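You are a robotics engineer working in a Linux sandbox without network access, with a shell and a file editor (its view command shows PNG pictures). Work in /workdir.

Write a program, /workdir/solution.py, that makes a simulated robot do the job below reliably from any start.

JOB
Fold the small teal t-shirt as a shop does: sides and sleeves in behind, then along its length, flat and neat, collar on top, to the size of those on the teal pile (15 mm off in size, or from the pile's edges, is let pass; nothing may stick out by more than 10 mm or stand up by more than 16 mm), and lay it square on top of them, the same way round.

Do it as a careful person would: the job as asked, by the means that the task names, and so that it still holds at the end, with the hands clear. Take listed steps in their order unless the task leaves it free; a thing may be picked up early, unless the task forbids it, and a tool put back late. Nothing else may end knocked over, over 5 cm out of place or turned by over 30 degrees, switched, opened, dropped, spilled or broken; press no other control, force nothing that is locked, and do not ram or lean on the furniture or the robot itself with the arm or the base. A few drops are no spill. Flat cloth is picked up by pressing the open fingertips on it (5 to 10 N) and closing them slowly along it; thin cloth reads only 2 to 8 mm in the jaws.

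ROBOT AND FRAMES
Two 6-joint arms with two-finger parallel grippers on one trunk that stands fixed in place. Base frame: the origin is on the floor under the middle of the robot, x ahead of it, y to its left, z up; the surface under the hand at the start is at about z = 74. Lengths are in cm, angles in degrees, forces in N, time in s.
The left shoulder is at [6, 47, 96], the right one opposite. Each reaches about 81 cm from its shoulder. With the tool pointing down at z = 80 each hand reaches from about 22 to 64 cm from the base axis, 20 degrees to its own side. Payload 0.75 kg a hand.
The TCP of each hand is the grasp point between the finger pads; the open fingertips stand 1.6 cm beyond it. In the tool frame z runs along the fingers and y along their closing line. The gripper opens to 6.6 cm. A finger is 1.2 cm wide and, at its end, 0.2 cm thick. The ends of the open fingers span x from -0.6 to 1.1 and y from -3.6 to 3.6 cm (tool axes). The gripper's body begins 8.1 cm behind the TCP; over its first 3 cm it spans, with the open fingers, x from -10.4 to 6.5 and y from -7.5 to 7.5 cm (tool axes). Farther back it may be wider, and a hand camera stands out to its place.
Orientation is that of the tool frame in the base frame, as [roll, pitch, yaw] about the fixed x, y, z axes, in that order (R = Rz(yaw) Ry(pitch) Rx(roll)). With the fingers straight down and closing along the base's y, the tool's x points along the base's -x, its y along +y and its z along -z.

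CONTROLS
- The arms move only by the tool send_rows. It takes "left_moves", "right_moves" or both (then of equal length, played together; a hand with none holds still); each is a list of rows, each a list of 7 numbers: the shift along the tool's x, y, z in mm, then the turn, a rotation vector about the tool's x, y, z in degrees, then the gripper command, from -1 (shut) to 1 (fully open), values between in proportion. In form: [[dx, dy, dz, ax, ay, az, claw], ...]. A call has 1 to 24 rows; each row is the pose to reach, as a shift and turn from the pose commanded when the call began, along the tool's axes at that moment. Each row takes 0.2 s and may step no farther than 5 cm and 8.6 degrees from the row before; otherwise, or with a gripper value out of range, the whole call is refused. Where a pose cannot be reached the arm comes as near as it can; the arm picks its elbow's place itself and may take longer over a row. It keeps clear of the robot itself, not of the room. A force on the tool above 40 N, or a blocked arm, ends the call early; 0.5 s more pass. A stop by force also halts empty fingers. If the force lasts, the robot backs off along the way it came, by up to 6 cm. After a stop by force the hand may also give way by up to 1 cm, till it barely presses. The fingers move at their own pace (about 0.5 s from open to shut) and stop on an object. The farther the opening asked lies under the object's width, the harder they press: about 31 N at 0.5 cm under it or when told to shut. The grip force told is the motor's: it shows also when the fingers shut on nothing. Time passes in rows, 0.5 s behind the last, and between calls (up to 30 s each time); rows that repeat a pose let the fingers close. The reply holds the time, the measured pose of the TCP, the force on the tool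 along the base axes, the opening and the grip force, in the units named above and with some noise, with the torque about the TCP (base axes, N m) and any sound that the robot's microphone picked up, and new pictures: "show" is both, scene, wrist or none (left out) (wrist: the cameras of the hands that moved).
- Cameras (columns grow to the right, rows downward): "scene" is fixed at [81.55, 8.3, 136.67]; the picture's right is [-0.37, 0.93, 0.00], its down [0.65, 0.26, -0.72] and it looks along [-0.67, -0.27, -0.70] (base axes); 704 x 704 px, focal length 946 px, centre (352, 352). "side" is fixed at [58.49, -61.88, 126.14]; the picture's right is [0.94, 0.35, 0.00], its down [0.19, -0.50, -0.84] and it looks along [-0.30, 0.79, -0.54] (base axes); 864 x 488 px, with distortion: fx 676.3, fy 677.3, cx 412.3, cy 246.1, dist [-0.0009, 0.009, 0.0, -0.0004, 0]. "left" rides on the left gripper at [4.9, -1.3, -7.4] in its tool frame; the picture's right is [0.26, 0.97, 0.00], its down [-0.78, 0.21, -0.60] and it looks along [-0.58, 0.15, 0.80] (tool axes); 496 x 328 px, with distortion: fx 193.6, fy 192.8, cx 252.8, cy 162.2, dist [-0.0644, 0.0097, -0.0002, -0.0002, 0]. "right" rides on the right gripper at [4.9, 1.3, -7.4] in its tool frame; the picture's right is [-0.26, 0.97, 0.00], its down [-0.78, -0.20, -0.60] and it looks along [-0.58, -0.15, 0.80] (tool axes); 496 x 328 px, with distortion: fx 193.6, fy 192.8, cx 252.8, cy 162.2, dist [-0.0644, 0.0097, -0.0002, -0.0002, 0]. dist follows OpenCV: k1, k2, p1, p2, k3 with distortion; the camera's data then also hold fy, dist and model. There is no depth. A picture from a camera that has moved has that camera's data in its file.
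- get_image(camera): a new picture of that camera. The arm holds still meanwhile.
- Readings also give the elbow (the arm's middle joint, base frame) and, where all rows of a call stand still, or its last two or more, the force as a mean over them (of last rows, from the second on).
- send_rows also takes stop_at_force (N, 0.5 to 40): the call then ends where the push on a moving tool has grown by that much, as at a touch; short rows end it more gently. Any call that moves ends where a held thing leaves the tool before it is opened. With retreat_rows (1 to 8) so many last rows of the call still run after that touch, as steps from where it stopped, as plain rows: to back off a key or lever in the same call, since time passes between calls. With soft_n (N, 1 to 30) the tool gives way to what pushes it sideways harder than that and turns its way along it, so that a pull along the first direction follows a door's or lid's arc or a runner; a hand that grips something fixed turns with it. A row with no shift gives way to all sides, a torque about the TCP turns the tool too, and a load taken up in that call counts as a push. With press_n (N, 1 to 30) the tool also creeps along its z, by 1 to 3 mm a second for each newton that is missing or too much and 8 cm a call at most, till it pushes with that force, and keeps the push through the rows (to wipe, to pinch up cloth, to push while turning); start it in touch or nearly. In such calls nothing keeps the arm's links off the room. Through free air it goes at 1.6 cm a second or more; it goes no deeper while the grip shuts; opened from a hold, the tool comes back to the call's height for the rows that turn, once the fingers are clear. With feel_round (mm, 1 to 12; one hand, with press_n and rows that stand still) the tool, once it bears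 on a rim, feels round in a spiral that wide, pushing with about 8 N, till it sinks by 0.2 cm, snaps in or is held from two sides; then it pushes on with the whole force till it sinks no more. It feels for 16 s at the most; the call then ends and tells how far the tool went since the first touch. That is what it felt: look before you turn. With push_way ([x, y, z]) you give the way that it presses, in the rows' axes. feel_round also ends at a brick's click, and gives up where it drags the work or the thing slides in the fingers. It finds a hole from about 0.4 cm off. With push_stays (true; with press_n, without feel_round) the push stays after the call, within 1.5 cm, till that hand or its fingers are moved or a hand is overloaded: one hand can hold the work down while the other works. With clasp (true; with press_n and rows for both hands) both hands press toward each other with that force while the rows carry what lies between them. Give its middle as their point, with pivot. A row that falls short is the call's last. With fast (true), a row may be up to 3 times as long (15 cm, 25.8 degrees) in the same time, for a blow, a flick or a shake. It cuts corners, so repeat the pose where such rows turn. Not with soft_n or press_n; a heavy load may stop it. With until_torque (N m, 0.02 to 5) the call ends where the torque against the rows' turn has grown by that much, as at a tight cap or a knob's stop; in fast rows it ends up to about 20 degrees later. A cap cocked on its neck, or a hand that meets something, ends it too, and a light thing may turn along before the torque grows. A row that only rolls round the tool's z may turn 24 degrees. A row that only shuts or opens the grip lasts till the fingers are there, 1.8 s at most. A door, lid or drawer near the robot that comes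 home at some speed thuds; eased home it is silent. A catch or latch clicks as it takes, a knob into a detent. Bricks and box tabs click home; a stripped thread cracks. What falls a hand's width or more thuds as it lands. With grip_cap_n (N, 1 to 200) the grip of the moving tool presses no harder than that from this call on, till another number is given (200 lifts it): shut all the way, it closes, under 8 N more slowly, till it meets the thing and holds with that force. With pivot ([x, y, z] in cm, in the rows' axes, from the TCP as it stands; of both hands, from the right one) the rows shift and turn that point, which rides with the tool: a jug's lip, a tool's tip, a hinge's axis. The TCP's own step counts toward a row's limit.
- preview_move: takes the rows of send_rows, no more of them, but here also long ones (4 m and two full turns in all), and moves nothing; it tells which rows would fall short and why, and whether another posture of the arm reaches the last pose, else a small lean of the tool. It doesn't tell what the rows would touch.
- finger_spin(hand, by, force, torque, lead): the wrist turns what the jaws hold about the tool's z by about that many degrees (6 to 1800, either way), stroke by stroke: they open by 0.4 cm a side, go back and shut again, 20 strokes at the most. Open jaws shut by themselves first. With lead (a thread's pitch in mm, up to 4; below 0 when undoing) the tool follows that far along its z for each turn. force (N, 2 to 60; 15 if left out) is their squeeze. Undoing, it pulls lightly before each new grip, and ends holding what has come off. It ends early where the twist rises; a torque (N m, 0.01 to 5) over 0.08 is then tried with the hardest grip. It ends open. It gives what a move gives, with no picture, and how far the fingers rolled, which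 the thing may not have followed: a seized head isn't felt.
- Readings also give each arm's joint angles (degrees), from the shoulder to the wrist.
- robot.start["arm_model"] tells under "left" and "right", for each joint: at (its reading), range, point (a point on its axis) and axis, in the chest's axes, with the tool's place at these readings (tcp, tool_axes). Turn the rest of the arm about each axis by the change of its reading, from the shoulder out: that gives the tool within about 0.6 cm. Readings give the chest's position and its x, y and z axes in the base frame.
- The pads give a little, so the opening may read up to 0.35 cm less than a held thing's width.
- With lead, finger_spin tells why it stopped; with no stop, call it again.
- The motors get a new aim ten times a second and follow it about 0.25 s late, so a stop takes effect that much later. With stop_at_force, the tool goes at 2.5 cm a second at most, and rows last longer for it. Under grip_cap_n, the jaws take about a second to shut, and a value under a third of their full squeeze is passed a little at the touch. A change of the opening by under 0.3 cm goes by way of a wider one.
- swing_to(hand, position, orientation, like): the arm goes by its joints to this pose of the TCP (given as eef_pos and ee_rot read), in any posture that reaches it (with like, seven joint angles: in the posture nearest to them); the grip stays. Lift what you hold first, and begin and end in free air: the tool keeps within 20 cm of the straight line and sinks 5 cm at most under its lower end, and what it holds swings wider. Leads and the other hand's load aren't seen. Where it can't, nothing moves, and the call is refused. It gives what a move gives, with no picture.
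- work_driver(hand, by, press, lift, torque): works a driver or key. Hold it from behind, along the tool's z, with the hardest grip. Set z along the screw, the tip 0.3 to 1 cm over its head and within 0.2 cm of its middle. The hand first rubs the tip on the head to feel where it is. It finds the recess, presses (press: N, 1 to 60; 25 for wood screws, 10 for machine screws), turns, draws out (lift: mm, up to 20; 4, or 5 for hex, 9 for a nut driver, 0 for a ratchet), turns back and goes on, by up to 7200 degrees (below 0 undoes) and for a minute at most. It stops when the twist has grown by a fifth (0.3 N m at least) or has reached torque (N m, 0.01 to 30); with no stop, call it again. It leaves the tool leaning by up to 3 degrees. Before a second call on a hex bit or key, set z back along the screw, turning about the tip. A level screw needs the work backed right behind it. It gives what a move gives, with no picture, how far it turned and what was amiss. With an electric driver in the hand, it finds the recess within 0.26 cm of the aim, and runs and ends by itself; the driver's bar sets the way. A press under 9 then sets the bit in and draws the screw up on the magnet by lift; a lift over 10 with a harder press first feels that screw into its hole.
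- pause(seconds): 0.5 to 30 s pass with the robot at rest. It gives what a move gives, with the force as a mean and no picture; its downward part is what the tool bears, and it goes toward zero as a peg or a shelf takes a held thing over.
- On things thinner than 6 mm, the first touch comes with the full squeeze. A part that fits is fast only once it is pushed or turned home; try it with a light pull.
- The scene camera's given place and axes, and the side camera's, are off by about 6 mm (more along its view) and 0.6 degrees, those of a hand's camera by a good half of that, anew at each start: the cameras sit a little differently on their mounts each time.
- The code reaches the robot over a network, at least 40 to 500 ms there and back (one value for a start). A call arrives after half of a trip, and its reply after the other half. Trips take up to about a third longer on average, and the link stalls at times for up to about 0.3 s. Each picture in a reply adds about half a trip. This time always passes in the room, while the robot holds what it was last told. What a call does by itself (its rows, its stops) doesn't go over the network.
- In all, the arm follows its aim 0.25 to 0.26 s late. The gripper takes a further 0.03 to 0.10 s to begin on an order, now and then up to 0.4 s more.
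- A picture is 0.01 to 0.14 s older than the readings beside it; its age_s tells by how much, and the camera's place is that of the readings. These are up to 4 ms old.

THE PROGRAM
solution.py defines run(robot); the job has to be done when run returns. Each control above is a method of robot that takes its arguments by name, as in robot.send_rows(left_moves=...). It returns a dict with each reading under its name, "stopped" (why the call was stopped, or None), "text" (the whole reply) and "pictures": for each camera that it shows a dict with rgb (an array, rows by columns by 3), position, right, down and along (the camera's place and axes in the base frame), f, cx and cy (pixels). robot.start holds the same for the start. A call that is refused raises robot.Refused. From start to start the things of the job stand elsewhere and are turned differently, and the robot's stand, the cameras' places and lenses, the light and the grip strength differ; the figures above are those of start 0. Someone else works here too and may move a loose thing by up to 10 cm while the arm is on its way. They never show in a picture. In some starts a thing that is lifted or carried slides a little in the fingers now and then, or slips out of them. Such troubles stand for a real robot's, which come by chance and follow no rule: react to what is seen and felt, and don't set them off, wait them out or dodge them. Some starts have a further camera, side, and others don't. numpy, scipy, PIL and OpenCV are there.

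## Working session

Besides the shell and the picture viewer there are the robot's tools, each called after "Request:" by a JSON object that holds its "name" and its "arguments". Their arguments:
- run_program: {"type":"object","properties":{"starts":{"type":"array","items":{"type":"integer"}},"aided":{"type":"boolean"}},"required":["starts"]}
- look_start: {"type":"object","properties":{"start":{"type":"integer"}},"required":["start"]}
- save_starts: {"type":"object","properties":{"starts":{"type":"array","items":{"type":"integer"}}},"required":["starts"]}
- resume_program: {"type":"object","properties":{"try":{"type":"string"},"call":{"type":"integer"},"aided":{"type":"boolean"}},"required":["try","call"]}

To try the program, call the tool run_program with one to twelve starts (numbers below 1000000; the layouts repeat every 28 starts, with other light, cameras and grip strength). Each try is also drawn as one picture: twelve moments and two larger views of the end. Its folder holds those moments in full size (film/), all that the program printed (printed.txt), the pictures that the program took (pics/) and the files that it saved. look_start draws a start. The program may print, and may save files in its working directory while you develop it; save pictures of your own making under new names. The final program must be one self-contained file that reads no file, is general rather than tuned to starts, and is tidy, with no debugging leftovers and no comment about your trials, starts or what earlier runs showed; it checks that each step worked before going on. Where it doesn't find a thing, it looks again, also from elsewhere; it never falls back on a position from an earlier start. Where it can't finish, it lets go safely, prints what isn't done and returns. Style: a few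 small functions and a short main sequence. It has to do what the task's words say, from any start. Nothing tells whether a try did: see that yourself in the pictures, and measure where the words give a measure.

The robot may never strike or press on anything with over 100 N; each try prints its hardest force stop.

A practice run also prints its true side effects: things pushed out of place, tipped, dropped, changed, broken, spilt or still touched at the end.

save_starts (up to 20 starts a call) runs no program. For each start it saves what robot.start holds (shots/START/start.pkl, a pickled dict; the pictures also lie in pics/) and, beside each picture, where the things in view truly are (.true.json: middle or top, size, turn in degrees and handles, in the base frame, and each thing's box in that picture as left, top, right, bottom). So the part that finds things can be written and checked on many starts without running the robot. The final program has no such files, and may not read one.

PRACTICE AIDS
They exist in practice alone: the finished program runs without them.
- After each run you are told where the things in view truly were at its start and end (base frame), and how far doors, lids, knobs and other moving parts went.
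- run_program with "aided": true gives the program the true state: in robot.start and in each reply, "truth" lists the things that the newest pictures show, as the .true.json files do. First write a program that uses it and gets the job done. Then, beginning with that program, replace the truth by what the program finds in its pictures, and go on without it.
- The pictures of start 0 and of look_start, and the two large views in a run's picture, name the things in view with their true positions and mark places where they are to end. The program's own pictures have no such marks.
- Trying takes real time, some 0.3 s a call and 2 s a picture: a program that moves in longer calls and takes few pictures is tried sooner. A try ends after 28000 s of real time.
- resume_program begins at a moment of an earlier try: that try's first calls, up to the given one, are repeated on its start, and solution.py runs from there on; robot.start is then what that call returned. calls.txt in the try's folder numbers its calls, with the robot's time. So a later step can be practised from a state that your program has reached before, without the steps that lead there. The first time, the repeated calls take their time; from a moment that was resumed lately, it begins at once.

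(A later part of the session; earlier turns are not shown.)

View /workdir/tmp/m.png

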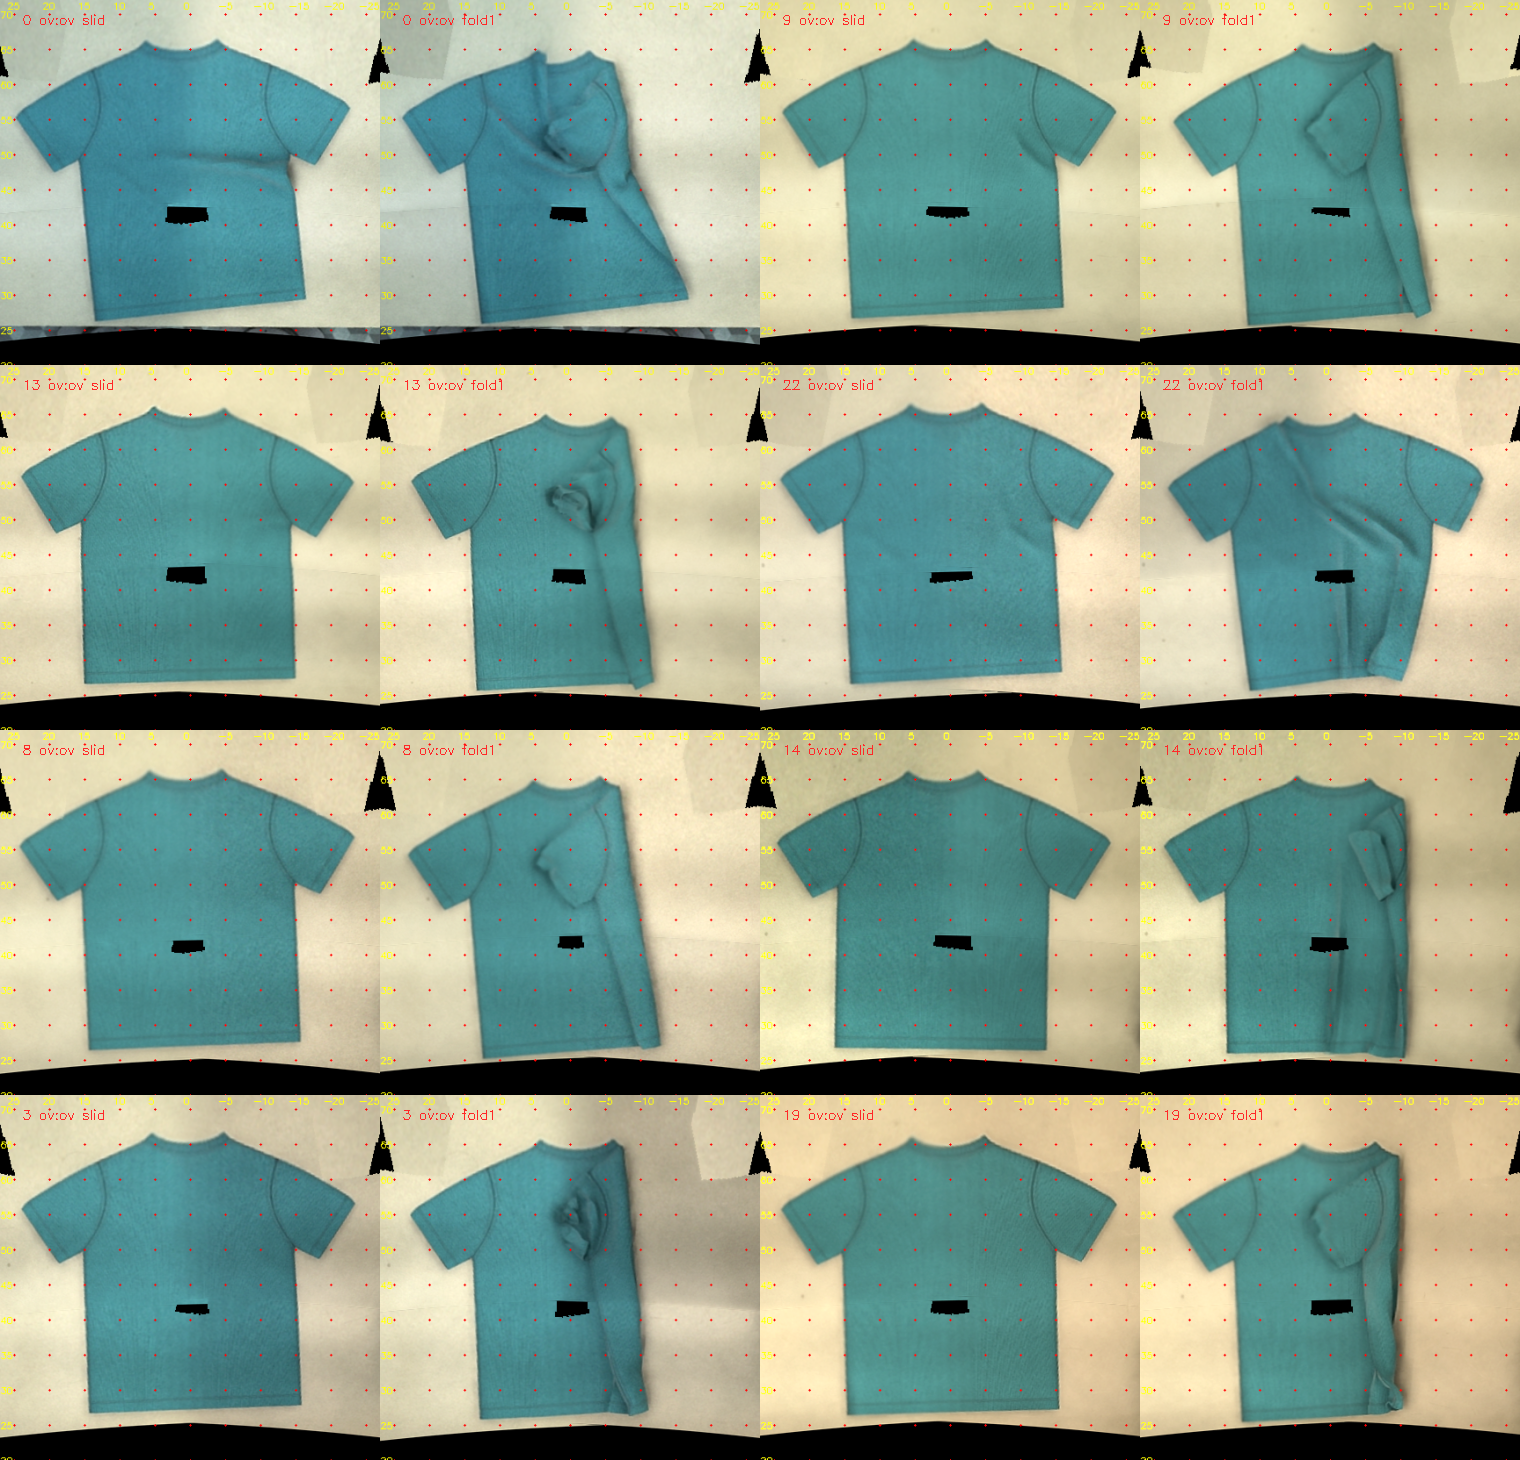

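```bash
cd /workdir && cat dev/core.py
```

```text
import cv2
import numpy as np
from scipy.ndimage import map_coordinates

TABLE = 74.0
SIDE = {"left": 1, "right": -1}
UP = np.array([0.0, 0.0, 1.0])
TIP = np.array([0.25, 0.0, 1.6])  # middle of the fingertips in the tool frame
WRIST = np.array([0.0, 0.0, -20.0])  # where the wrist's axes meet, in the tool frame
ARM_LENGTH = 60.58  # from the shoulder to the wrist
OPEN = 6.6

# Half the outline of the flat shirt: (along it from the hem, to its left, height of the edge).
HALF_SHIRT = [(0, 15.15, 0.3), (23.25, 15.2, 0.15), (21.6, 18.95, 0.25), (29.8, 24.15, 0.25), (30.9, 23.15, 0.2),
              (33.95, 17.85, 0.15), (36.45, 12.75, 0.15), (39.07, 6.45, 0.1), (40.25, 5.05, 0.1), (39.1, 3.0, 0.15),
              (38.75, 0.8, 0.15)]


class Trouble(Exception):
    """A step cannot be done."""


# ---------------------------------------------------------------- geometry

def turn(vector):
    """Rotation matrix of a rotation vector in degrees."""
    return cv2.Rodrigues(np.radians(np.asarray(vector, float)))[0]


def turn_vector(matrix):
    return np.degrees(cv2.Rodrigues(matrix)[0].ravel())


def place(frame, points):
    """Base coordinates of points given in a frame (x, y, yaw) that lies on the table."""
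    return np.asarray(points, float) @ turn(UP * frame[2]).T + [frame[0], frame[1], TABLE]


def pointing(yaw, ahead=0.0, aside=0.0):
    """Tool axes: fingers down and closing across the heading yaw, then leant to point ahead and to the left."""
    return turn(UP * yaw) @ turn([0, -ahead, 0]) @ turn([aside, 0, 0]) @ np.diag([-1.0, 1.0, -1.0])


def mirrored(half):
    half = np.array(half, float)
    return np.vstack([half, half[::-1] * [1, -1, 1]])


# ---------------------------------------------------------------- arms

class Arm:
    """Kinematics of one arm, with the errors of its readings and the lag of its soft joints."""
    JOINTS = [0, 1, 3, 4, 5, 6]
    # Expected size of the errors: joint zeros, arm's foot, camera's turn and shift on its mount, blur of edges.
    ERROR_SIZE = np.array([1.2, 0.3, 0.3, 3, 2, 3.5, 0.6, 0.6, 0.3, 0.3, 0.3, 0.3, 0.25, 0.25, 0.2, 0.5])

    def __init__(self, name, start):
        model = start["arm_model"][name]
        self.name = name
        self.axes = np.array(model["axis"])[self.JOINTS]
        self.points = np.array(model["point"])[self.JOINTS] + start["chest position"]
        self.zero = np.array(model["at"])[self.JOINTS]
        self.limits = np.array(model["range"])[self.JOINTS]
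        self.tool = turn(turn_vector(np.array(model["tool_axes"]).T @ pointing(0))) @ pointing(0)
        self.tcp = np.array(model["tcp"]) + start["chest position"]
        self.error = np.zeros(len(self.ERROR_SIZE))
        self.q = self.aim = self.zero
        self.gap = self.opening = start[name + "_finger_gap"]
        self.goal = self.tip()

    def forward(self, q):
        """TCP, tool axes and Jacobian at the joint angles q."""
        axes, points, rot, shift = [], [], np.eye(3), np.zeros(3)
        for axis, point, angle in zip(self.axes, self.points, q - self.zero):
            axes.append(rot @ axis)
            points.append(rot @ point + shift)
            rot = rot @ turn(axis * angle)
            shift = points[-1] - rot @ point
        tcp = rot @ self.tcp + shift
        return tcp, rot @ self.tool, np.hstack([np.radians(np.cross(axes, tcp - points)), axes]).T

    def inverse(self, tcp, rot, q):
        for _ in range(20):
            at, axes, jac = self.forward(q)
            miss = np.r_[tcp - at, turn_vector(rot @ axes.T)]
            if np.abs(miss).max() < 0.005:
                break
            q = q + np.linalg.solve(jac.T @ jac + 1e-4 * np.eye(6), jac.T @ miss).clip(-15, 15)
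        return q

    def true_pose(self, q, error):
        tcp, rot, _ = self.forward(q + error[:6])
        return tcp + error[6:9], rot

    def tip(self):
        """Where the fingertips truly are, and the tool's axes."""
        tcp, rot = self.true_pose(self.q, self.error)
        return tcp + rot @ TIP, rot

    def reaches(self, tip, rot):
        """Whether the elbow stays a little bent there, and the upper arm above its stop."""
        wrist = tip + rot @ (WRIST - TIP) - self.error[6:9] - self.points[1]
        bend = np.degrees(np.arccos(min(1, np.linalg.norm(wrist) / ARM_LENGTH)))
        return bend > 13 and bend + np.degrees(np.arcsin(wrist[2] / np.linalg.norm(wrist))) > 10

    def lean_to_reach(self, tip, rot, level=False):
        """The tool axes, leant just as far as it takes to get there; if asked, so that the fingertips stay level."""
        axis = np.cross(rot[:, 2], tip - self.points[1])
        if level:
            axis = rot[:, 1] * (axis @ rot[:, 1])
        step = turn(0.25 * axis / np.linalg.norm(axis))
        for _ in range(240):
            if self.reaches(tip, rot):
                return rot
            rot = step @ rot
        raise Trouble(f"the {self.name} hand cannot reach {tip.round()}")

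    def joints_for(self, tip, rot, near):
        zeros = self.error[:6]
        q = self.inverse(tip - rot @ TIP - self.error[6:9], rot, near + zeros) - zeros
        if np.any(q < self.limits[:, 0]) or np.any(q > self.limits[:, 1]):
            raise Trouble(f"the {self.name} arm has no posture for {tip.round()}")
        return q

    def lag_range(self, q):
        """How far weight and friction leave each joint off its aim, after moving forward and backward."""
        lever = np.linalg.norm((self.forward(q)[0] - self.points[1])[:2])
        return (np.array([-0.06, 0.004 * lever, 0.1, -0.15, -0.2, -0.2]),
                np.array([0.06, 0.03 * lever, 0.85, 0.15, 0.2, 0.2]))

    def aims_for(self, path):
        """Joint aims that make the fingertips follow the path in spite of the lag."""
        q, lag, aims = self.q, self.q - self.aim, []
        for tip, rot, _ in path:
            before, q = q, self.joints_for(tip, rot, q)
            lag = np.clip(lag - 4 * (q - before), *self.lag_range(q))
            aims.append(q - lag)
        return aims

    def rows_for(self, aims, openings):
        origin, axes, _ = self.forward(self.aim)
        poses = [self.forward(q)[:2] for q in aims]
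        return [np.r_[10 * axes.T @ (tcp - origin), turn_vector(axes.T @ rot), min(1, 2 * opening / OPEN - 1)].tolist()
                for (tcp, rot), opening in zip(poses, openings)]

    def read(self, reply):
        roll, pitch, yaw = reply[self.name + "_ee_rot"]
        rot = turn(UP * yaw) @ turn([0, pitch, 0]) @ turn([roll, 0, 0])
        rounded = np.array(reply[self.name + "_joint angles"])[self.JOINTS]
        self.q = (rounded + self.inverse(np.array(reply[self.name + "_eef_pos"]), rot, rounded)) / 2
        self.aim = self.q - np.clip(self.q - self.aim, *self.lag_range(self.q))
        self.gap = reply[self.name + "_finger_gap"]


class Hands:
    """Moves the fingertips of both arms. A stop is (place of the fingertips, tool axes, opening)."""

    def __init__(self, robot):
        self.robot = robot
        self.arms = {name: Arm(name, robot.start) for name in SIDE}

    def __getitem__(self, name):
        return self.arms[name]

    def send(self, rows, **options):
        reply = self.robot.send_rows(**{name + "_moves": r for name, r in rows.items()}, **options)
        for arm in self.arms.values():
            arm.read(reply)
        return reply

    def leg(self, ends, step):
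        """Equally many poses for each hand on the straight way between its two stops."""
        count = int(max(max(np.linalg.norm(b[0] - a[0]) / step, np.linalg.norm(turn_vector(a[1].T @ b[1])) / 6)
                        for a, b in ends.values())) + 1
        poses = {name: [] for name in ends}
        for name, (a, b) in ends.items():
            for t in np.arange(1, count + 1) / count:
                tip, rot = a[0] + t * (b[0] - a[0]), a[1] @ turn(t * turn_vector(a[1].T @ b[1]))
                poses[name].append((tip, self[name].lean_to_reach(tip, rot), b[2]))
        return poses

    def move(self, stops, speed=18.0, **options):
        """Take each named hand through its list of stops, in step with the other."""
        paths = {name: [] for name in stops}
        last = {name: (self[name].tip()[0], self[name].goal[1]) for name in stops}
        for together in zip(*stops.values()):
            ahead = dict(zip(stops, together))
            for name, poses in self.leg({name: (last[name], ahead[name]) for name in stops}, 0.2 * speed).items():
                paths[name] += poses
            last = ahead
        aims = {name: np.array([self[name].aim] + self[name].aims_for(paths[name])) for name in stops}
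        times = self.row_times(aims)
        for chunk in np.array_split(times, (len(times) + 23) // 24):
            rows = {}
            for name in stops:
                arm = self[name]
                part = np.array([np.interp(chunk, np.arange(len(joint)), joint) for joint in aims[name].T]).T
                openings = [paths[name][int(np.ceil(t)) - 1][2] for t in chunk]
                rows[name] = arm.rows_for(part, openings)
                arm.aim, arm.opening, arm.goal = part[-1], openings[-1], last[name][:2]
            reply = self.send(rows, **options)
            if reply["stopped"] or "out of reach" in reply["text"]:
                for name in stops:
                    self[name].goal = self[name].tip()
                return reply["stopped"] or "a pose was out of reach"
        return None

    def row_times(self, aims):
        """Where along the lists of aims the rows lie; a step that is too long for one row gets several."""
        size = 0
        for name, joints in aims.items():
            poses = [self[name].forward(q) for q in joints]
            size = np.maximum(size, [max(np.linalg.norm(b[0] - a[0]) / 4.8, np.linalg.norm(turn_vector(a[1].T @ b[1])) / 8.2)
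                                     for a, b in zip(poses, poses[1:])])
        return np.concatenate([i + np.arange(1, int(s) + 2) / (int(s) + 1) for i, s in enumerate(size)])

    def press(self, openings, force):
        """Press the fingertips down where they are while the fingers go through the listed openings."""
        for name, steps in openings.items():
            self[name].opening = steps[-1]
        return self.send({name: self[name].rows_for([self[name].aim] * len(steps), steps)
                          for name, steps in openings.items()}, press_n=force)

    def look(self, name):
        return View(self[name], self.robot.get_image(camera=name)["pictures"][name])


# ---------------------------------------------------------------- seeing

class View:
    """One picture of a hand camera."""

    def __init__(self, arm, picture):
        self.arm, self.q, self.picture = arm, arm.q, picture
        tcp, rot, _ = arm.forward(arm.q)
        self.mount = rot.T @ (picture["position"] - tcp)
        self.axes = rot.T @ np.array([picture["right"], picture["down"], picture["along"]]).T
        rgb = cv2.GaussianBlur(picture["rgb"].astype(np.float32), (0, 0), 0.8)
        rgb[self.fingers(arm.gap)] = np.nan
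        self.red = rgb[..., 0]
        self.teal = (rgb[..., 1:].mean(-1) - self.red) / (rgb.sum(-1) + 25)

    def fingers(self, gap):
        """Mask of the hand's own fingers."""
        mask = np.zeros(self.picture["rgb"].shape[:2], np.uint8)
        corners = np.array([(0.25 + way * half, gap / 2 + out, z) for way in (-1, 1)
                            for half, thick, z in ((1.1, 0.8, 1.9), (2.7, 2.9, -3.6), (2.7, 2.9, -7))
                            for out in (-0.5, thick)])
        for way in (-1, 1):
            pixels = self.lens((corners * [1, way, 1] - self.mount) @ self.axes)
            cv2.fillConvexPoly(mask, cv2.convexHull(pixels.clip(-3000, 3000).astype(np.int32)), 1)
        return mask > 0

    def lens(self, seen):
        pic = self.picture
        xy = seen[..., :2] / np.maximum(seen[..., 2:], 0.05)
        r2 = np.minimum((xy ** 2).sum(-1, keepdims=True), 4)
        k1, k2, p1, p2, k3 = pic.get("dist", np.zeros(5))
        xy = xy * (1 + r2 * (k1 + r2 * (k2 + r2 * k3)) + 2 * (xy @ [p2, p1])[..., None]) + r2 * [p2, p1]
        return xy * [pic["f"], pic.get("fy", pic["f"])] + [pic["cx"], pic["cy"]]

    def camera(self, error=None):
        error = self.arm.error if error is None else error
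        tcp, rot = self.arm.true_pose(self.q, error)
        return tcp + rot @ (self.mount + error[12:15]), rot @ turn(error[9:12]) @ self.axes

    def pixels(self, points, error=None):
        position, axes = self.camera(error)
        return self.lens((points - position) @ axes)

    def sample(self, pixels):
        """Tealness and red level at these pixels; NaN where the picture does not show them."""
        return [map_coordinates(layer, [pixels[..., 1], pixels[..., 0]], order=1, cval=np.nan)
                for layer in (self.teal, self.red)]

    def cloth(self, points):
        """1 where cloth shows at these points, -1 where something light does, 0 where it is unknown."""
        teal, red = self.sample(self.pixels(points))
        return 1.0 * (teal > 0.09) - ((teal < 0.05) & (red > 70))

    def edges(self, points, normals, reach):
        """Seek the step from cloth to table within reach pixels of the points: which have one, its pixel, its normal."""
        start = self.pixels(points)
        across = (self.pixels(points + 0.1 * np.cross(normals, UP)) - start) @ [[0, -1], [1, 0]]
        across /= np.linalg.norm(across, axis=1, keepdims=True) + 1e-9
        steps = np.arange(-reach - 4, reach + 4.1, 0.5)
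        teal, red = self.sample(start[:, None] + across[:, None] * steps[:, None])
        is_edge = (teal[:, :-16] > 0.09) & (teal[:, 16:] < 0.05) & (red[:, 16:] > np.maximum(60, 1.3 * red[:, :-16]))
        slope = np.nan_to_num(red[:, 9:-7] - red[:, 7:-9])
        best = (slope * is_edge)[:, 1:-1].argmax(1) + 1
        each = np.arange(len(points))
        before, peak, after = (slope[each, best + i] for i in (-1, 0, 1))
        found = is_edge[each, best] & (peak > 4) & (peak >= np.maximum(before, after))
        offset = steps[8 + best] + 0.25 * (after - before) / np.maximum(2 * peak - before - after, 1e-3)
        return found, (start + across * offset[:, None])[found], across[found]


def along_outline(corners, counts):
    """Points on the sides of a clockwise polygon, so many on each, and their outward normals."""
    sides = np.roll(corners, -1, 0) - corners
    normals = np.cross(UP, sides)
    which = np.repeat(np.arange(len(corners)), counts)
    share = np.concatenate([(np.arange(n) + 1) / (n + 1) for n in counts])
    return corners[which] + share[:, None] * sides[which], (normals / np.linalg.norm(normals, axis=1, keepdims=True))[which]


def point_counts(corners):
    return (np.linalg.norm(np.roll(corners, -1, 0) - corners, axis=1) / 0.6).astype(int)


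def refine(misses, guess, prior, spread, scale):
    """A few robust Gauss-Newton steps on misses(x); prior and spread hold what the data leave open."""
    for _ in range(3):
        miss = misses(guess)
        jac = np.array([misses(guess + 0.01 * step) - miss for step in np.eye(len(guess))]).T / 0.01
        weighted = jac.T / (scale ** 2 + miss ** 2) / 4
        guess = guess - np.linalg.solve(weighted @ jac + np.diag(spread ** -2.0),
                                        weighted @ miss + (guess - prior) / spread ** 2)
    return guess


def edge_misses(view, points, edges, error):
    found, pixels, across = edges
    return ((view.pixels(points[found], error) - pixels) * across).sum(1) + error[15]


def search(views, corners, yaws, height=0.0):
    """Frame at which a shape best covers the cloth in the views, with table all round it, and how well (up to 1)."""
    grid = np.stack(np.meshgrid(np.arange(-20.0, 110), np.arange(-100.0, 70), [TABLE + height], indexing="ij"), -1)[:, :, 0]
    seen = np.clip(sum(view.cloth(grid) for view in views), -1, 1).astype(np.float32)
    middle, best = (corners.max(0) + corners.min(0)) / 2, (-1.0, None)
    for yaw in yaws:
        inside = np.zeros((65, 65), np.float32)
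        cv2.fillPoly(inside, [np.round(place((32, 32, yaw), corners - middle)[:, 1::-1]).astype(np.int32)], 1)
        rim = cv2.dilate(inside, np.ones((7, 7))) - inside
        fit = cv2.matchTemplate(seen, (inside / inside.sum() - rim / rim.sum()) / 2, cv2.TM_CCORR)
        i, j = np.unravel_index(fit.argmax(), fit.shape)
        if fit[i, j] > best[0]:
            best = fit[i, j], np.r_[place((*grid[i + 32, j + 32, :2], yaw), -middle)[:2], yaw]
    return best[1], best[0]


def fit_outline(views, shape, guess, spread, reaches=(16, 8, 4)):
    """Fit the numbers x of the polygon shape(x) to the cloth's edges; also gives the share of it that was seen to fit."""
    x, counts = np.array(guess, float), point_counts(shape(guess))
    for reach in reaches:
        edges = [view.edges(*along_outline(shape(x), counts), reach) for view in views]

        def misses(trial):
            points = along_outline(shape(trial), counts)[0]
            return np.concatenate([edge_misses(v, points, e, v.arm.error) for v, e in zip(views, edges)])
        x = refine(misses, x, np.array(guess, float), np.array(spread, float), reach / 5)
    return x, np.any([found for found, _, _ in edges], axis=0).mean()


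def calibrate(hands, views, frame):
    """Fit the errors of both arms together with the frame of the flat shirt; also gives each view's miss in pixels."""
    shirt = mirrored(HALF_SHIRT)
    points, normals = along_outline(shirt, point_counts(shirt))
    spread = np.r_[20, 20, 20, Arm.ERROR_SIZE, Arm.ERROR_SIZE]
    prior = np.r_[frame, np.zeros(len(spread) - 3)]
    x = np.r_[frame, hands["left"].error, hands["right"].error]
    for reach in (30, 20, 10, 5, 3):
        edges = [view.edges(place(x, points), normals @ turn(UP * x[2]).T, reach) for view in views]

        def misses(trial):
            errors = dict(zip(SIDE, np.split(trial[3:], 2)))
            return [edge_misses(v, place(trial, points), e, errors[v.arm.name]) for v, e in zip(views, edges)]
        x = refine(lambda trial: np.concatenate(misses(trial)), x, prior, spread, reach / 5)
        hands["left"].error, hands["right"].error = np.split(x[3:], 2)
    return x[:3], [np.abs(m).mean() if len(m) > 30 else np.inf for m in misses(x)]
```

```bash
cd /workdir && cat dev/steps.py dev/harness.py dev/e3.py; cat tools/show.py tools/dry.py
```

```text
# ---------------------------------------------------------------- steps

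# Where the left hand looks from (x, y, z, yaw, lean ahead, lean aside); the right hand mirrors it.
SURVEY = [(36, 12, 106, 0, -10, 0), (33, 2, 96, 75, 0, 0), (52, 4, 92, 50, 0, -25), (48, 13, 86, 10, -5, 0),
          (38, 24, 94, -45, 25, 0), (29, 8, 87, -70, 0, 0), (42, 4, 94, -160, 0, 0), (44, 10, 100, -90, 0, 0)]
PARK = (38, 32, 100, -30, 0, 0)
FOLD = 9.2


def posed(name, spec):
    x, y, z, yaw, ahead, aside = spec
    return np.array([x, SIDE[name] * y, z], float), pointing(SIDE[name] * yaw, ahead, SIDE[name] * aside), OPEN


def survey(hands):
    hands.move({name: [posed(name, PARK)] for name in SIDE})
    views = []
    for name in SIDE:
        for spec in SURVEY + [PARK]:
            hands.move({name: [posed(name, spec)] * 2})
            views.append(hands.look(name))
    frame, match = search(views, mirrored(HALF_SHIRT), range(-180, 180, 4))
    frame, misses = calibrate(hands, views, frame)
    note("survey", match, frame, np.array(misses), hands["left"].error, hands["right"].error)
    return frame


def overview(hands):
    views = []
    for spec in ((36, 16, 102, -10, -5, -10), (50, 16, 100, -10, 5, -20)):
        hands.move({name: [posed(name, spec)] * 2 for name in SIDE})
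        views += [hands.look(name) for name in SIDE]
    return views


def touch_pose(arm, spot, yaw):
    """Stop with both fingertips level on the spot."""
    return spot, arm.lean_to_reach(spot - UP, pointing(yaw), level=True)


def slide(hands, frame, goal, spot, opening, force):
    ends = {name: [touch_pose(hands[name], place(f, (spot[0], side * spot[1], 0.1)), f[2] - 40 * side) for f in (frame, goal)]
            for name, side in SIDE.items()}
    hands.move({name: [(e[0][0] + UP * h, e[0][1], opening) for h in (5, 0.8)] for name, e in ends.items()})
    hands.press({name: [opening] * 6 for name in SIDE}, force)
    mark(hands, "slide pressed")
    hands.move({name: [(np.r_[e[1][0][:2], hands[name].tip()[0][2]], e[1][1], opening)] for name, e in ends.items()}, speed=5, press_n=force)
    mark(hands, "slid", "side")
    hands.move({name: [(e[1][0] + UP * 6, e[1][1], opening)] for name, e in ends.items()})


# ---------------------------------------------------------------- practice harness
import pickle, time, traceback
KEYS = {0: [49.9, -12.0, 43.7, -49.2], 1: [42.5, -3.0, 34.5, -43.9], 2: [44.9, -7.0, 33.1, -36.4], 3: [44.9, -2.0, 35.8, -37.5], 4: [41.0, 2.0, 33.9, -37.0], 5: [44.9, 3.0, 44.8, -35.6], 6: [40.3, -1.3, 31.0, -42.5], 7: [44.9, -7.0, 40.0, -40.5], 8: [43.6, -1.8, 35.0, -37.4], 9: [39.9, -12.0, 34.9, -47.1], 10: [44.9, -2.0, 40.2, -38.5], 11: [40.7, 2.9, 29.6, -37.3], 12: [44.9, -2.0, 45.5, -37.9], 13: [44.9, -12.0, 44.8, -47.9], 14: [40.9, 4.0, 32.7, -37.7], 15: [45.1, -7.7, 42.1, -48.8], 16: [39.3, 1.5, 43.1, -39.7], 17: [39.6, -6.1, 35.9, -47.8], 18: [39.9, -7.0, 37.3, -43.3], 19: [39.9, -7.0, 30.1, -37.5], 20: [42.3, -2.2, 31.5, -41.1], 21: [39.9, -2.0, 36.7, -40.5], 22: [47.0, -10.9, 34.7, -52.2], 23: [47.4, 5.2, 39.6, -36.6], 24: [47.1, -8.6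, 43.6, -45.5], 25: [49.9, -12.0, 50.4, -49.1], 26: [44.9, -2.0, 36.0, -37.2], 27: [39.9, -12.0, 32.7, -47.5]}
LOG, NOTES, T0 = [], [], time.time()
def note(*a):
    NOTES.append(f"[{len([l for l in LOG if l[0] == 'call'])} {time.time() - T0:.0f}s] " + " ".join(str(np.round(x, 2).tolist()) if isinstance(x, (np.ndarray, float)) else str(x) for x in a))
    open("notes.txt", "w").write("\n".join(NOTES) + "\n")
class Spy:
    def __init__(self, robot):
        self.robot, self.start, self.Refused = robot, robot.start, robot.Refused
        self.truth = robot.start.get("truth"); self.last = robot.start
    def __getattr__(self, name):
        def call(**kw):
            r = getattr(self.robot, name)(**kw)
            self.truth = r.get("truth") or self.truth
            if "clock" in r: self.last = r
            LOG.append(("call", name, kw, {k: v for k, v in r.items() if k != "pictures"}, time.time() - T0))
            if r["stopped"] or "short" in r["text"]: note("!!", r["stopped"], [l for l in r["text"].split("\n") if "short" in l])
            return r
        return call
def layout(robot):
    t = robot.start["truth"]
    return min(KEYS, key=lambda i: np.abs(np.array(KEYS[i]) - (t[0]["centre"][:2] + t[1]["centre"][:2])).sum())
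_look = Hands.look
def look_logged(self, name):
    v = _look(self, name); LOG.append(("view", v, len([l for l in LOG if l[0] == 'call']))); return v
Hands.look = look_logged
def mark(hands, tag, *cams, **state):
    LOG.append(("mark", tag))
    for c in cams:
        if c in SIDE: hands.look(c)
        else:
            try: hands.robot.get_image(camera=c)
            except hands.robot.Refused: pass
    r = hands.robot.last
    note(tag, "t", r.get("clock"), *[x for a in hands.arms.values() for x in (a.name[0], a.tip()[0], "err", a.tip()[0] - a.goal[0], "gap", a.gap, "Fz", r[a.name + "_wrist_force"][2])])
    for t in hands.robot.truth or []:
        if cams and "neck" in t: note("      truth", t["own_corners"], t["neck"], t["top_z"])
    LOG.append(("state", tag, len([l for l in LOG if l[0] == 'call']), {n: dict(a.__dict__) for n, a in hands.arms.items()}, state))
def dump():
    out = [("view", l[1].arm.name, {k: v for k, v in l[1].picture.items()}, l[1].q, l[1].arm.error, np.isnan(l[1].red), l[2]) if l[0] == "view" else l for l in LOG]
    pickle.dump(out, open("log.pkl", "wb"))
def run(robot):
    try: experiment(Spy(robot))
    except Exception: note(traceback.format_exc()); print(traceback.format_exc()[-300:])
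    finally: note("end"); dump()
def fold_side(hands, frame, s, P):
    near, far = ("left", "right") if s < 0 else ("right", "left")
    unit = lambda a: np.array([-np.sin(np.radians(a)), s * np.cos(np.radians(a)), 0])
    grips = {near: (np.array([0, s * 15.15, 0]) - unit(40) * P["hb"], 35, P["hg"])}
    if P["sleeve"] == "tip": grips[far] = (np.array([30.1, s * 24.2, 0]) - unit(-14) * P["hb"], -14, P["hg"])
    else: grips[far] = (np.array([P["sleeve"], s * (18.95 + (P["sleeve"] - 21.6) * 0.634), 0]) - unit(33) * P["sb"], 33, P["sg"])
    at = {n: touch_pose(hands[n], place(frame, inner + unit(a) * g / 2), frame[2] + s * a) for n, (inner, a, g) in grips.items()}
    hands.move({far: [(at[far][0] + UP * 12, at[far][1], grips[far][2])], near: [(np.array([32, -s * 14, 92.]), at[near][1], grips[near][2])]})
    hands.move({n: [(at[n][0] + UP * h + [x * (n == near), 0, 0], at[n][1], grips[n][2]) for h, x in ((8, 2), (3, 0), (0.9, 0))] for n in grips})
    mark(hands, "above")
    hands.press({n: [grips[n][2]] * 6 for n in grips}, P["force"])
    mark(hands, "pressed", "left", "right")
    hands.press({n: list(np.linspace(grips[n][2], 0, 6)[1:]) for n in grips}, P["force"])
    mark(hands, "pinched", "left", "right")
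    shift = np.mean([unit(a) * g / 2 for _, a, g in grips.values()], 0) * 0.8
    frame = np.r_[place(frame, shift)[:2], frame[2]]
    def arc(n, deg):
        inner, a, g = grips[n]; r = s * inner[1] - FOLD; t = deg / 180
        p = place(frame, (inner[0], s * (FOLD + (r - 0.6 * t) * np.cos(np.radians(deg))), 0.8 * r * np.sin(np.radians(deg)) + 1.0 * t))
        return p, pointing(frame[2] + s * a * (1 - 2 * t)), 0
    hands.move({n: [arc(n, d) for d in range(15, 91, 15)] for n in grips}, speed=10)
    mark(hands, "top", "side", "scene")
    hands.move({n: [arc(n, d) for d in range(105, 181, 15)] for n in grips}, speed=10)
    mark(hands, "laid", "left", "right", "side")
    stops = {}
    for n in grips:
        p, R, _ = arc(n, 180); out = turn(UP * frame[2]) @ (unit(35 if n == far else 10) * [1, -1, 1]) * P["brush"]
        stops[n] = [(p + UP * 0.2, R, 2.5), (p + UP * 0.3 + out * 0.2, R, 2.5), (p + UP * 0.3 + out, R, 2.5), (p + out + UP * 6, R, 2.5)]
    hands.move(stops, speed=7)
    mark(hands, "released")
    hands.move({n: [(stops[n][-1][0] + UP * 8 + [0, SIDE[n] * 14, 0], pointing(0), OPEN)] for n in grips})
    return frame

BASE = dict(spot=(24, 12), op=4, sf=3, hb=3.0, hg=3.0, sleeve=26.5, sb=2.0, sg=3.0, force=5, brush=3)
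VAR = {0: {}, 9: dict(op=0, sleeve="tip"), 13: dict(spot=(20, 12), hb=3.3, hg=2.2, sb=2.5, sg=2.0), 22: dict(sf=1.5, sleeve="tip", hb=3.3, hg=2.2),
       8: dict(hb=2.3, hg=2.5, sb=1.4, sg=2.5), 14: dict(spot=(28, 13), sleeve="tip", hb=2.3, hg=2.5), 3: dict(brush=0, force=3), 19: dict(op=6.6, sleeve="tip", brush=0, force=8)}
def experiment(robot):
    P = {**BASE, **VAR[layout(robot)]}; note(P)
    hands = Hands(robot)
    frame = survey(hands)
    mark(hands, "surveyed", frame=frame)
    goal = np.array([27, 0.6, 0])
    slide(hands, frame, goal, P["spot"], P["op"], P["sf"])
    mark(hands, "ov slid")
    views = overview(hands)
    frame, share = fit_outline(views, lambda x: place(x, mirrored(HALF_SHIRT)), goal, [5, 5, 10])
    note("frame", frame, share); mark(hands, "fitted", frame=frame)
    frame = fold_side(hands, frame, -1, P)
    note("frame", frame); mark(hands, "ov fold1")
    overview(hands); mark(hands, "done", "side", "scene")
"""show.py out cols width RUNPREFIX starts(comma) items...   item: ov:TAG (top-down mosaic) | TAG:cam[@x0,y0,x1,y1] | TAG:fix@x,y,z,r (best fixed camera, cropped round a point)"""
import sys,pickle,glob,json,os,numpy as np,cv2
sys.path[:0]=['/workdir/dev','/workdir/tools']
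import core as C
from geo import proj,grid
def loadrun(d):
    log=pickle.load(open(d+'/log.pkl','rb')); st=[l for l in log if l[0]=='state'][-1][3]; arms={}
    for n in st: arms[n]=C.Arm.__new__(C.Arm); arms[n].__dict__.update(st[n])
    V={}; tag='start'; S={}; gaps={n:6.6 for n in arms}; n=0; start={}
    for l in log:
        if l[0]=='mark':
            tag=l[1]
            while tag in start: tag+='+'
            start[tag]=n
        if l[0]=='call':
            n+=1
            if 'clock' in l[3]: gaps={h:l[3][h+'_finger_gap'] for h in arms}
        if l[0]=='state': S[tag]=(start[tag],l[2],l[3],l[4])
        if l[0]=='view': a=arms[l[1]]; a.q=l[3]; a.gap=gaps[l[1]]; V.setdefault(tag,[]).append(C.View(a,l[2]))
    calls=[l for l in log if l[0]=='call']; F={}
    for cam in ('side','scene'):
        files=sorted(glob.glob(f'{d}/pics/*_{cam}.png'))[1:]; idx=[i+1 for i,l in enumerate(calls) if l[1]=='get_image' and l[2]['camera']==cam]
        for f,i in zip(files,idx):
            for t,s in S.items():
                if s[0]<i<=s[1]: F.setdefault(t,{})[cam]=f
    return V,S,F,log
def mosaic(views,x=(20,72),y=(-27,27),k=8,z=74.5):
    X,Y=np.meshgrid(np.arange(x[1],x[0],-1/k),np.arange(y[1],y[0],-1/k),indexing='ij'); P=np.stack([X,Y,X*0+z],-1); acc=0; W=1e-9
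    for v in views:
        uv=v.pixels(P).astype(np.float32); ok=cv2.distanceTransform(np.pad(~np.isnan(v.red),1).astype(np.uint8),cv2.DIST_L2,3)[1:-1,1:-1].clip(0,15)
        pos,_=v.camera(); w=cv2.remap(ok,uv[...,0],uv[...,1],cv2.INTER_LINEAR)*((pos[2]-z)/np.linalg.norm(P-pos,axis=-1))**30
        acc=acc+w[...,None]*cv2.remap(v.picture['rgb'],uv[...,0],uv[...,1],cv2.INTER_CUBIC); W=W+w
    return grid((acc/W[...,None]).astype(np.uint8),x,y,k)
if __name__=='__main__':
    out,cols,w,pre,starts=sys.argv[1],int(sys.argv[2]),int(sys.argv[3]),sys.argv[4],sys.argv[5]; ims=[]
    for s in starts.split(','):
        V,S,F,log=loadrun(f'/workdir/runs/{pre}_start{s}' if '_' not in s else '/workdir/runs/'+s.replace('_','_start'))
        for it in sys.argv[6:]:
            it,_,arg=it.partition('@'); arg=list(map(float,arg.split(','))) if arg else None; a,b=it.split(':')
            try:
                if a=='ov': im=mosaic(V[b],*((arg[0:2],arg[2:4],w/(arg[3]-arg[2]),arg[4]) if arg else ()))
                elif b in('left','right'):
                    im=[v for v in V[a] if v.arm.name==b][0].picture['rgb']
                    if arg: c=list(map(int,arg)); im=im[c[1]:c[3],c[0]:c[2]]
                else:
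                    best=None
                    for cam,f in F[a].items():
                        if b not in('fix',cam): continue
                        c=json.load(open(f[:-3]+'json')); im=cv2.imread(f)[...,::-1]; sc=0
                        if arg:
                            u=proj(c,np.array(arg[:3])); r=arg[3]*c['f']/np.linalg.norm(np.array(arg[:3])-c['position']); M=np.array([[w/2/r,0,w/2-u[0]*w/2/r],[0,w/2/r,w*.375-u[1]*w/2/r]])
                            im=cv2.warpAffine(np.ascontiguousarray(im),M,(w,int(w*.75)),flags=cv2.INTER_CUBIC); g=im.astype(float); sc=((g[...,1:].mean(-1)-g[...,0])/(g.sum(-1)+25)>0.09).mean()
                        if best is None or sc>best[0]: best=sc,im
                    im=best[1]
            except (KeyError,IndexError,TypeError): im=np.zeros((w//2,w,3),np.uint8)
            im=cv2.resize(np.ascontiguousarray(im),(w,int(im.shape[0]*w/im.shape[1])),interpolation=cv2.INTER_AREA if w<im.shape[1] else cv2.INTER_CUBIC)
            im=(im*min(1.8,235/max(1,np.percentile(im[...,1],97)))).clip(0,255).astype(np.uint8)
            cv2.putText(im,f'{s} {it}',(22,24),0,0.45,(255,40,40),1); ims.append(im)
    rows=[]
    for i in range(0,len(ims),cols):
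        r=ims[i:i+cols]; h=max(x.shape[0] for x in r)
        rows.append(np.hstack([np.pad(x,((0,h-x.shape[0]),(0,0),(0,0))) for x in r]+[np.zeros((h,w,3),np.uint8)]*(cols-len(r))))
    cv2.imwrite(out,np.vstack(rows)[...,::-1])
"""Kinematics-only dry run of solution.py: catches refused rows, joint limits and typos before a real try."""
import sys,pickle,json,importlib.util,os,numpy as np,cv2
sys.path[:0]=['/workdir/tools']
from geo import load,Rot
from fit0 import truepose
os.makedirs('/workdir/tmp/dry',exist_ok=True); os.chdir('/workdir/tmp/dry')
for s in map(int,sys.argv[1:]):
    spec=importlib.util.spec_from_file_location('sol','/workdir/solution.py'); S=importlib.util.module_from_spec(spec); spec.loader.exec_module(S)
    class Robot:
        class Refused(Exception): pass
        def __init__(r):
            r.start,t=load(s); r.start['truth']=t; r.A={n:S.Arm(n,r.start) for n in S.SIDE}; r.t=0; r.f=truepose(t[0])*[1,1,180/np.pi]; r.V={n:S.View(r.A[n],r.start['pictures'][n]) for n in S.SIDE}
        def send_rows(r,**kw):
            for n,a in r.A.items():
                rows=kw.get(n+'_moves')
                if not rows: continue
                assert len(rows)<=24; p0,R0,_=a.forward(a.q); prev=np.zeros(7); r.t+=(0.2*len(rows)+.8)/len([k for k in kw if 'moves' in k])
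                for x in np.array(rows):
                    assert np.linalg.norm(x[:3]-prev[:3])<50 and np.linalg.norm(S.turn_vector(S.turn(prev[3:6]).T@S.turn(x[3:6])))<8.6 and abs(x[6])<=1,(x,prev); prev=x
                    a.q=a.inverse(p0+R0@x[:3]/10,R0@S.turn(x[3:6]),a.q)
                a.gap=max(0.3,3.3*(x[6]+1))
            out=dict(stopped=None,text='',clock=r.t,truth=r.start['truth'])
            for n,a in r.A.items():
                p,R,_=a.forward(a.q); out.update({n+'_eef_pos':p,n+'_ee_rot':Rot.from_matrix(R).as_euler('xyz',degrees=True),n+'_joint angles':np.insert(a.q,2,0),n+'_finger_gap':a.gap,n+'_wrist_force':[0,0,0]})
            return out
        def get_image(r,camera):
            if camera not in r.A: return dict(stopped=None,text='',pictures={})
            v=r.V[camera]; v.q=r.A[camera].q; pos,ax=v.camera(); im=np.zeros((328,496,3),np.uint8)+np.uint8([190,180,150])
            sh=S.mirrored(S.HALF_SHIRT); P=S.along_outline(S.place(r.f,sh),S.point_counts(sh)*3)[0]
            cv2.fillPoly(im,[(v.pixels(P).clip(-2000,2000)*16).astype(np.int32)],(50,120,130),cv2.LINE_AA,4)
            return dict(stopped=None,text='',pictures={camera:{**r.start['pictures'][camera],'rgb':im,'position':pos,'right':ax[:,0],'down':ax[:,1],'along':ax[:,2]}})
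    R=Robot()
    S.fit_outline=lambda views,shape,guess,spread,*a,**k:(np.array(guess,float),1.0)
    if hasattr(S,'DRY'): S.DRY(R)
    S.run(R); print(s,'sim time',round(R.t),S.NOTES[-2][:150])
```

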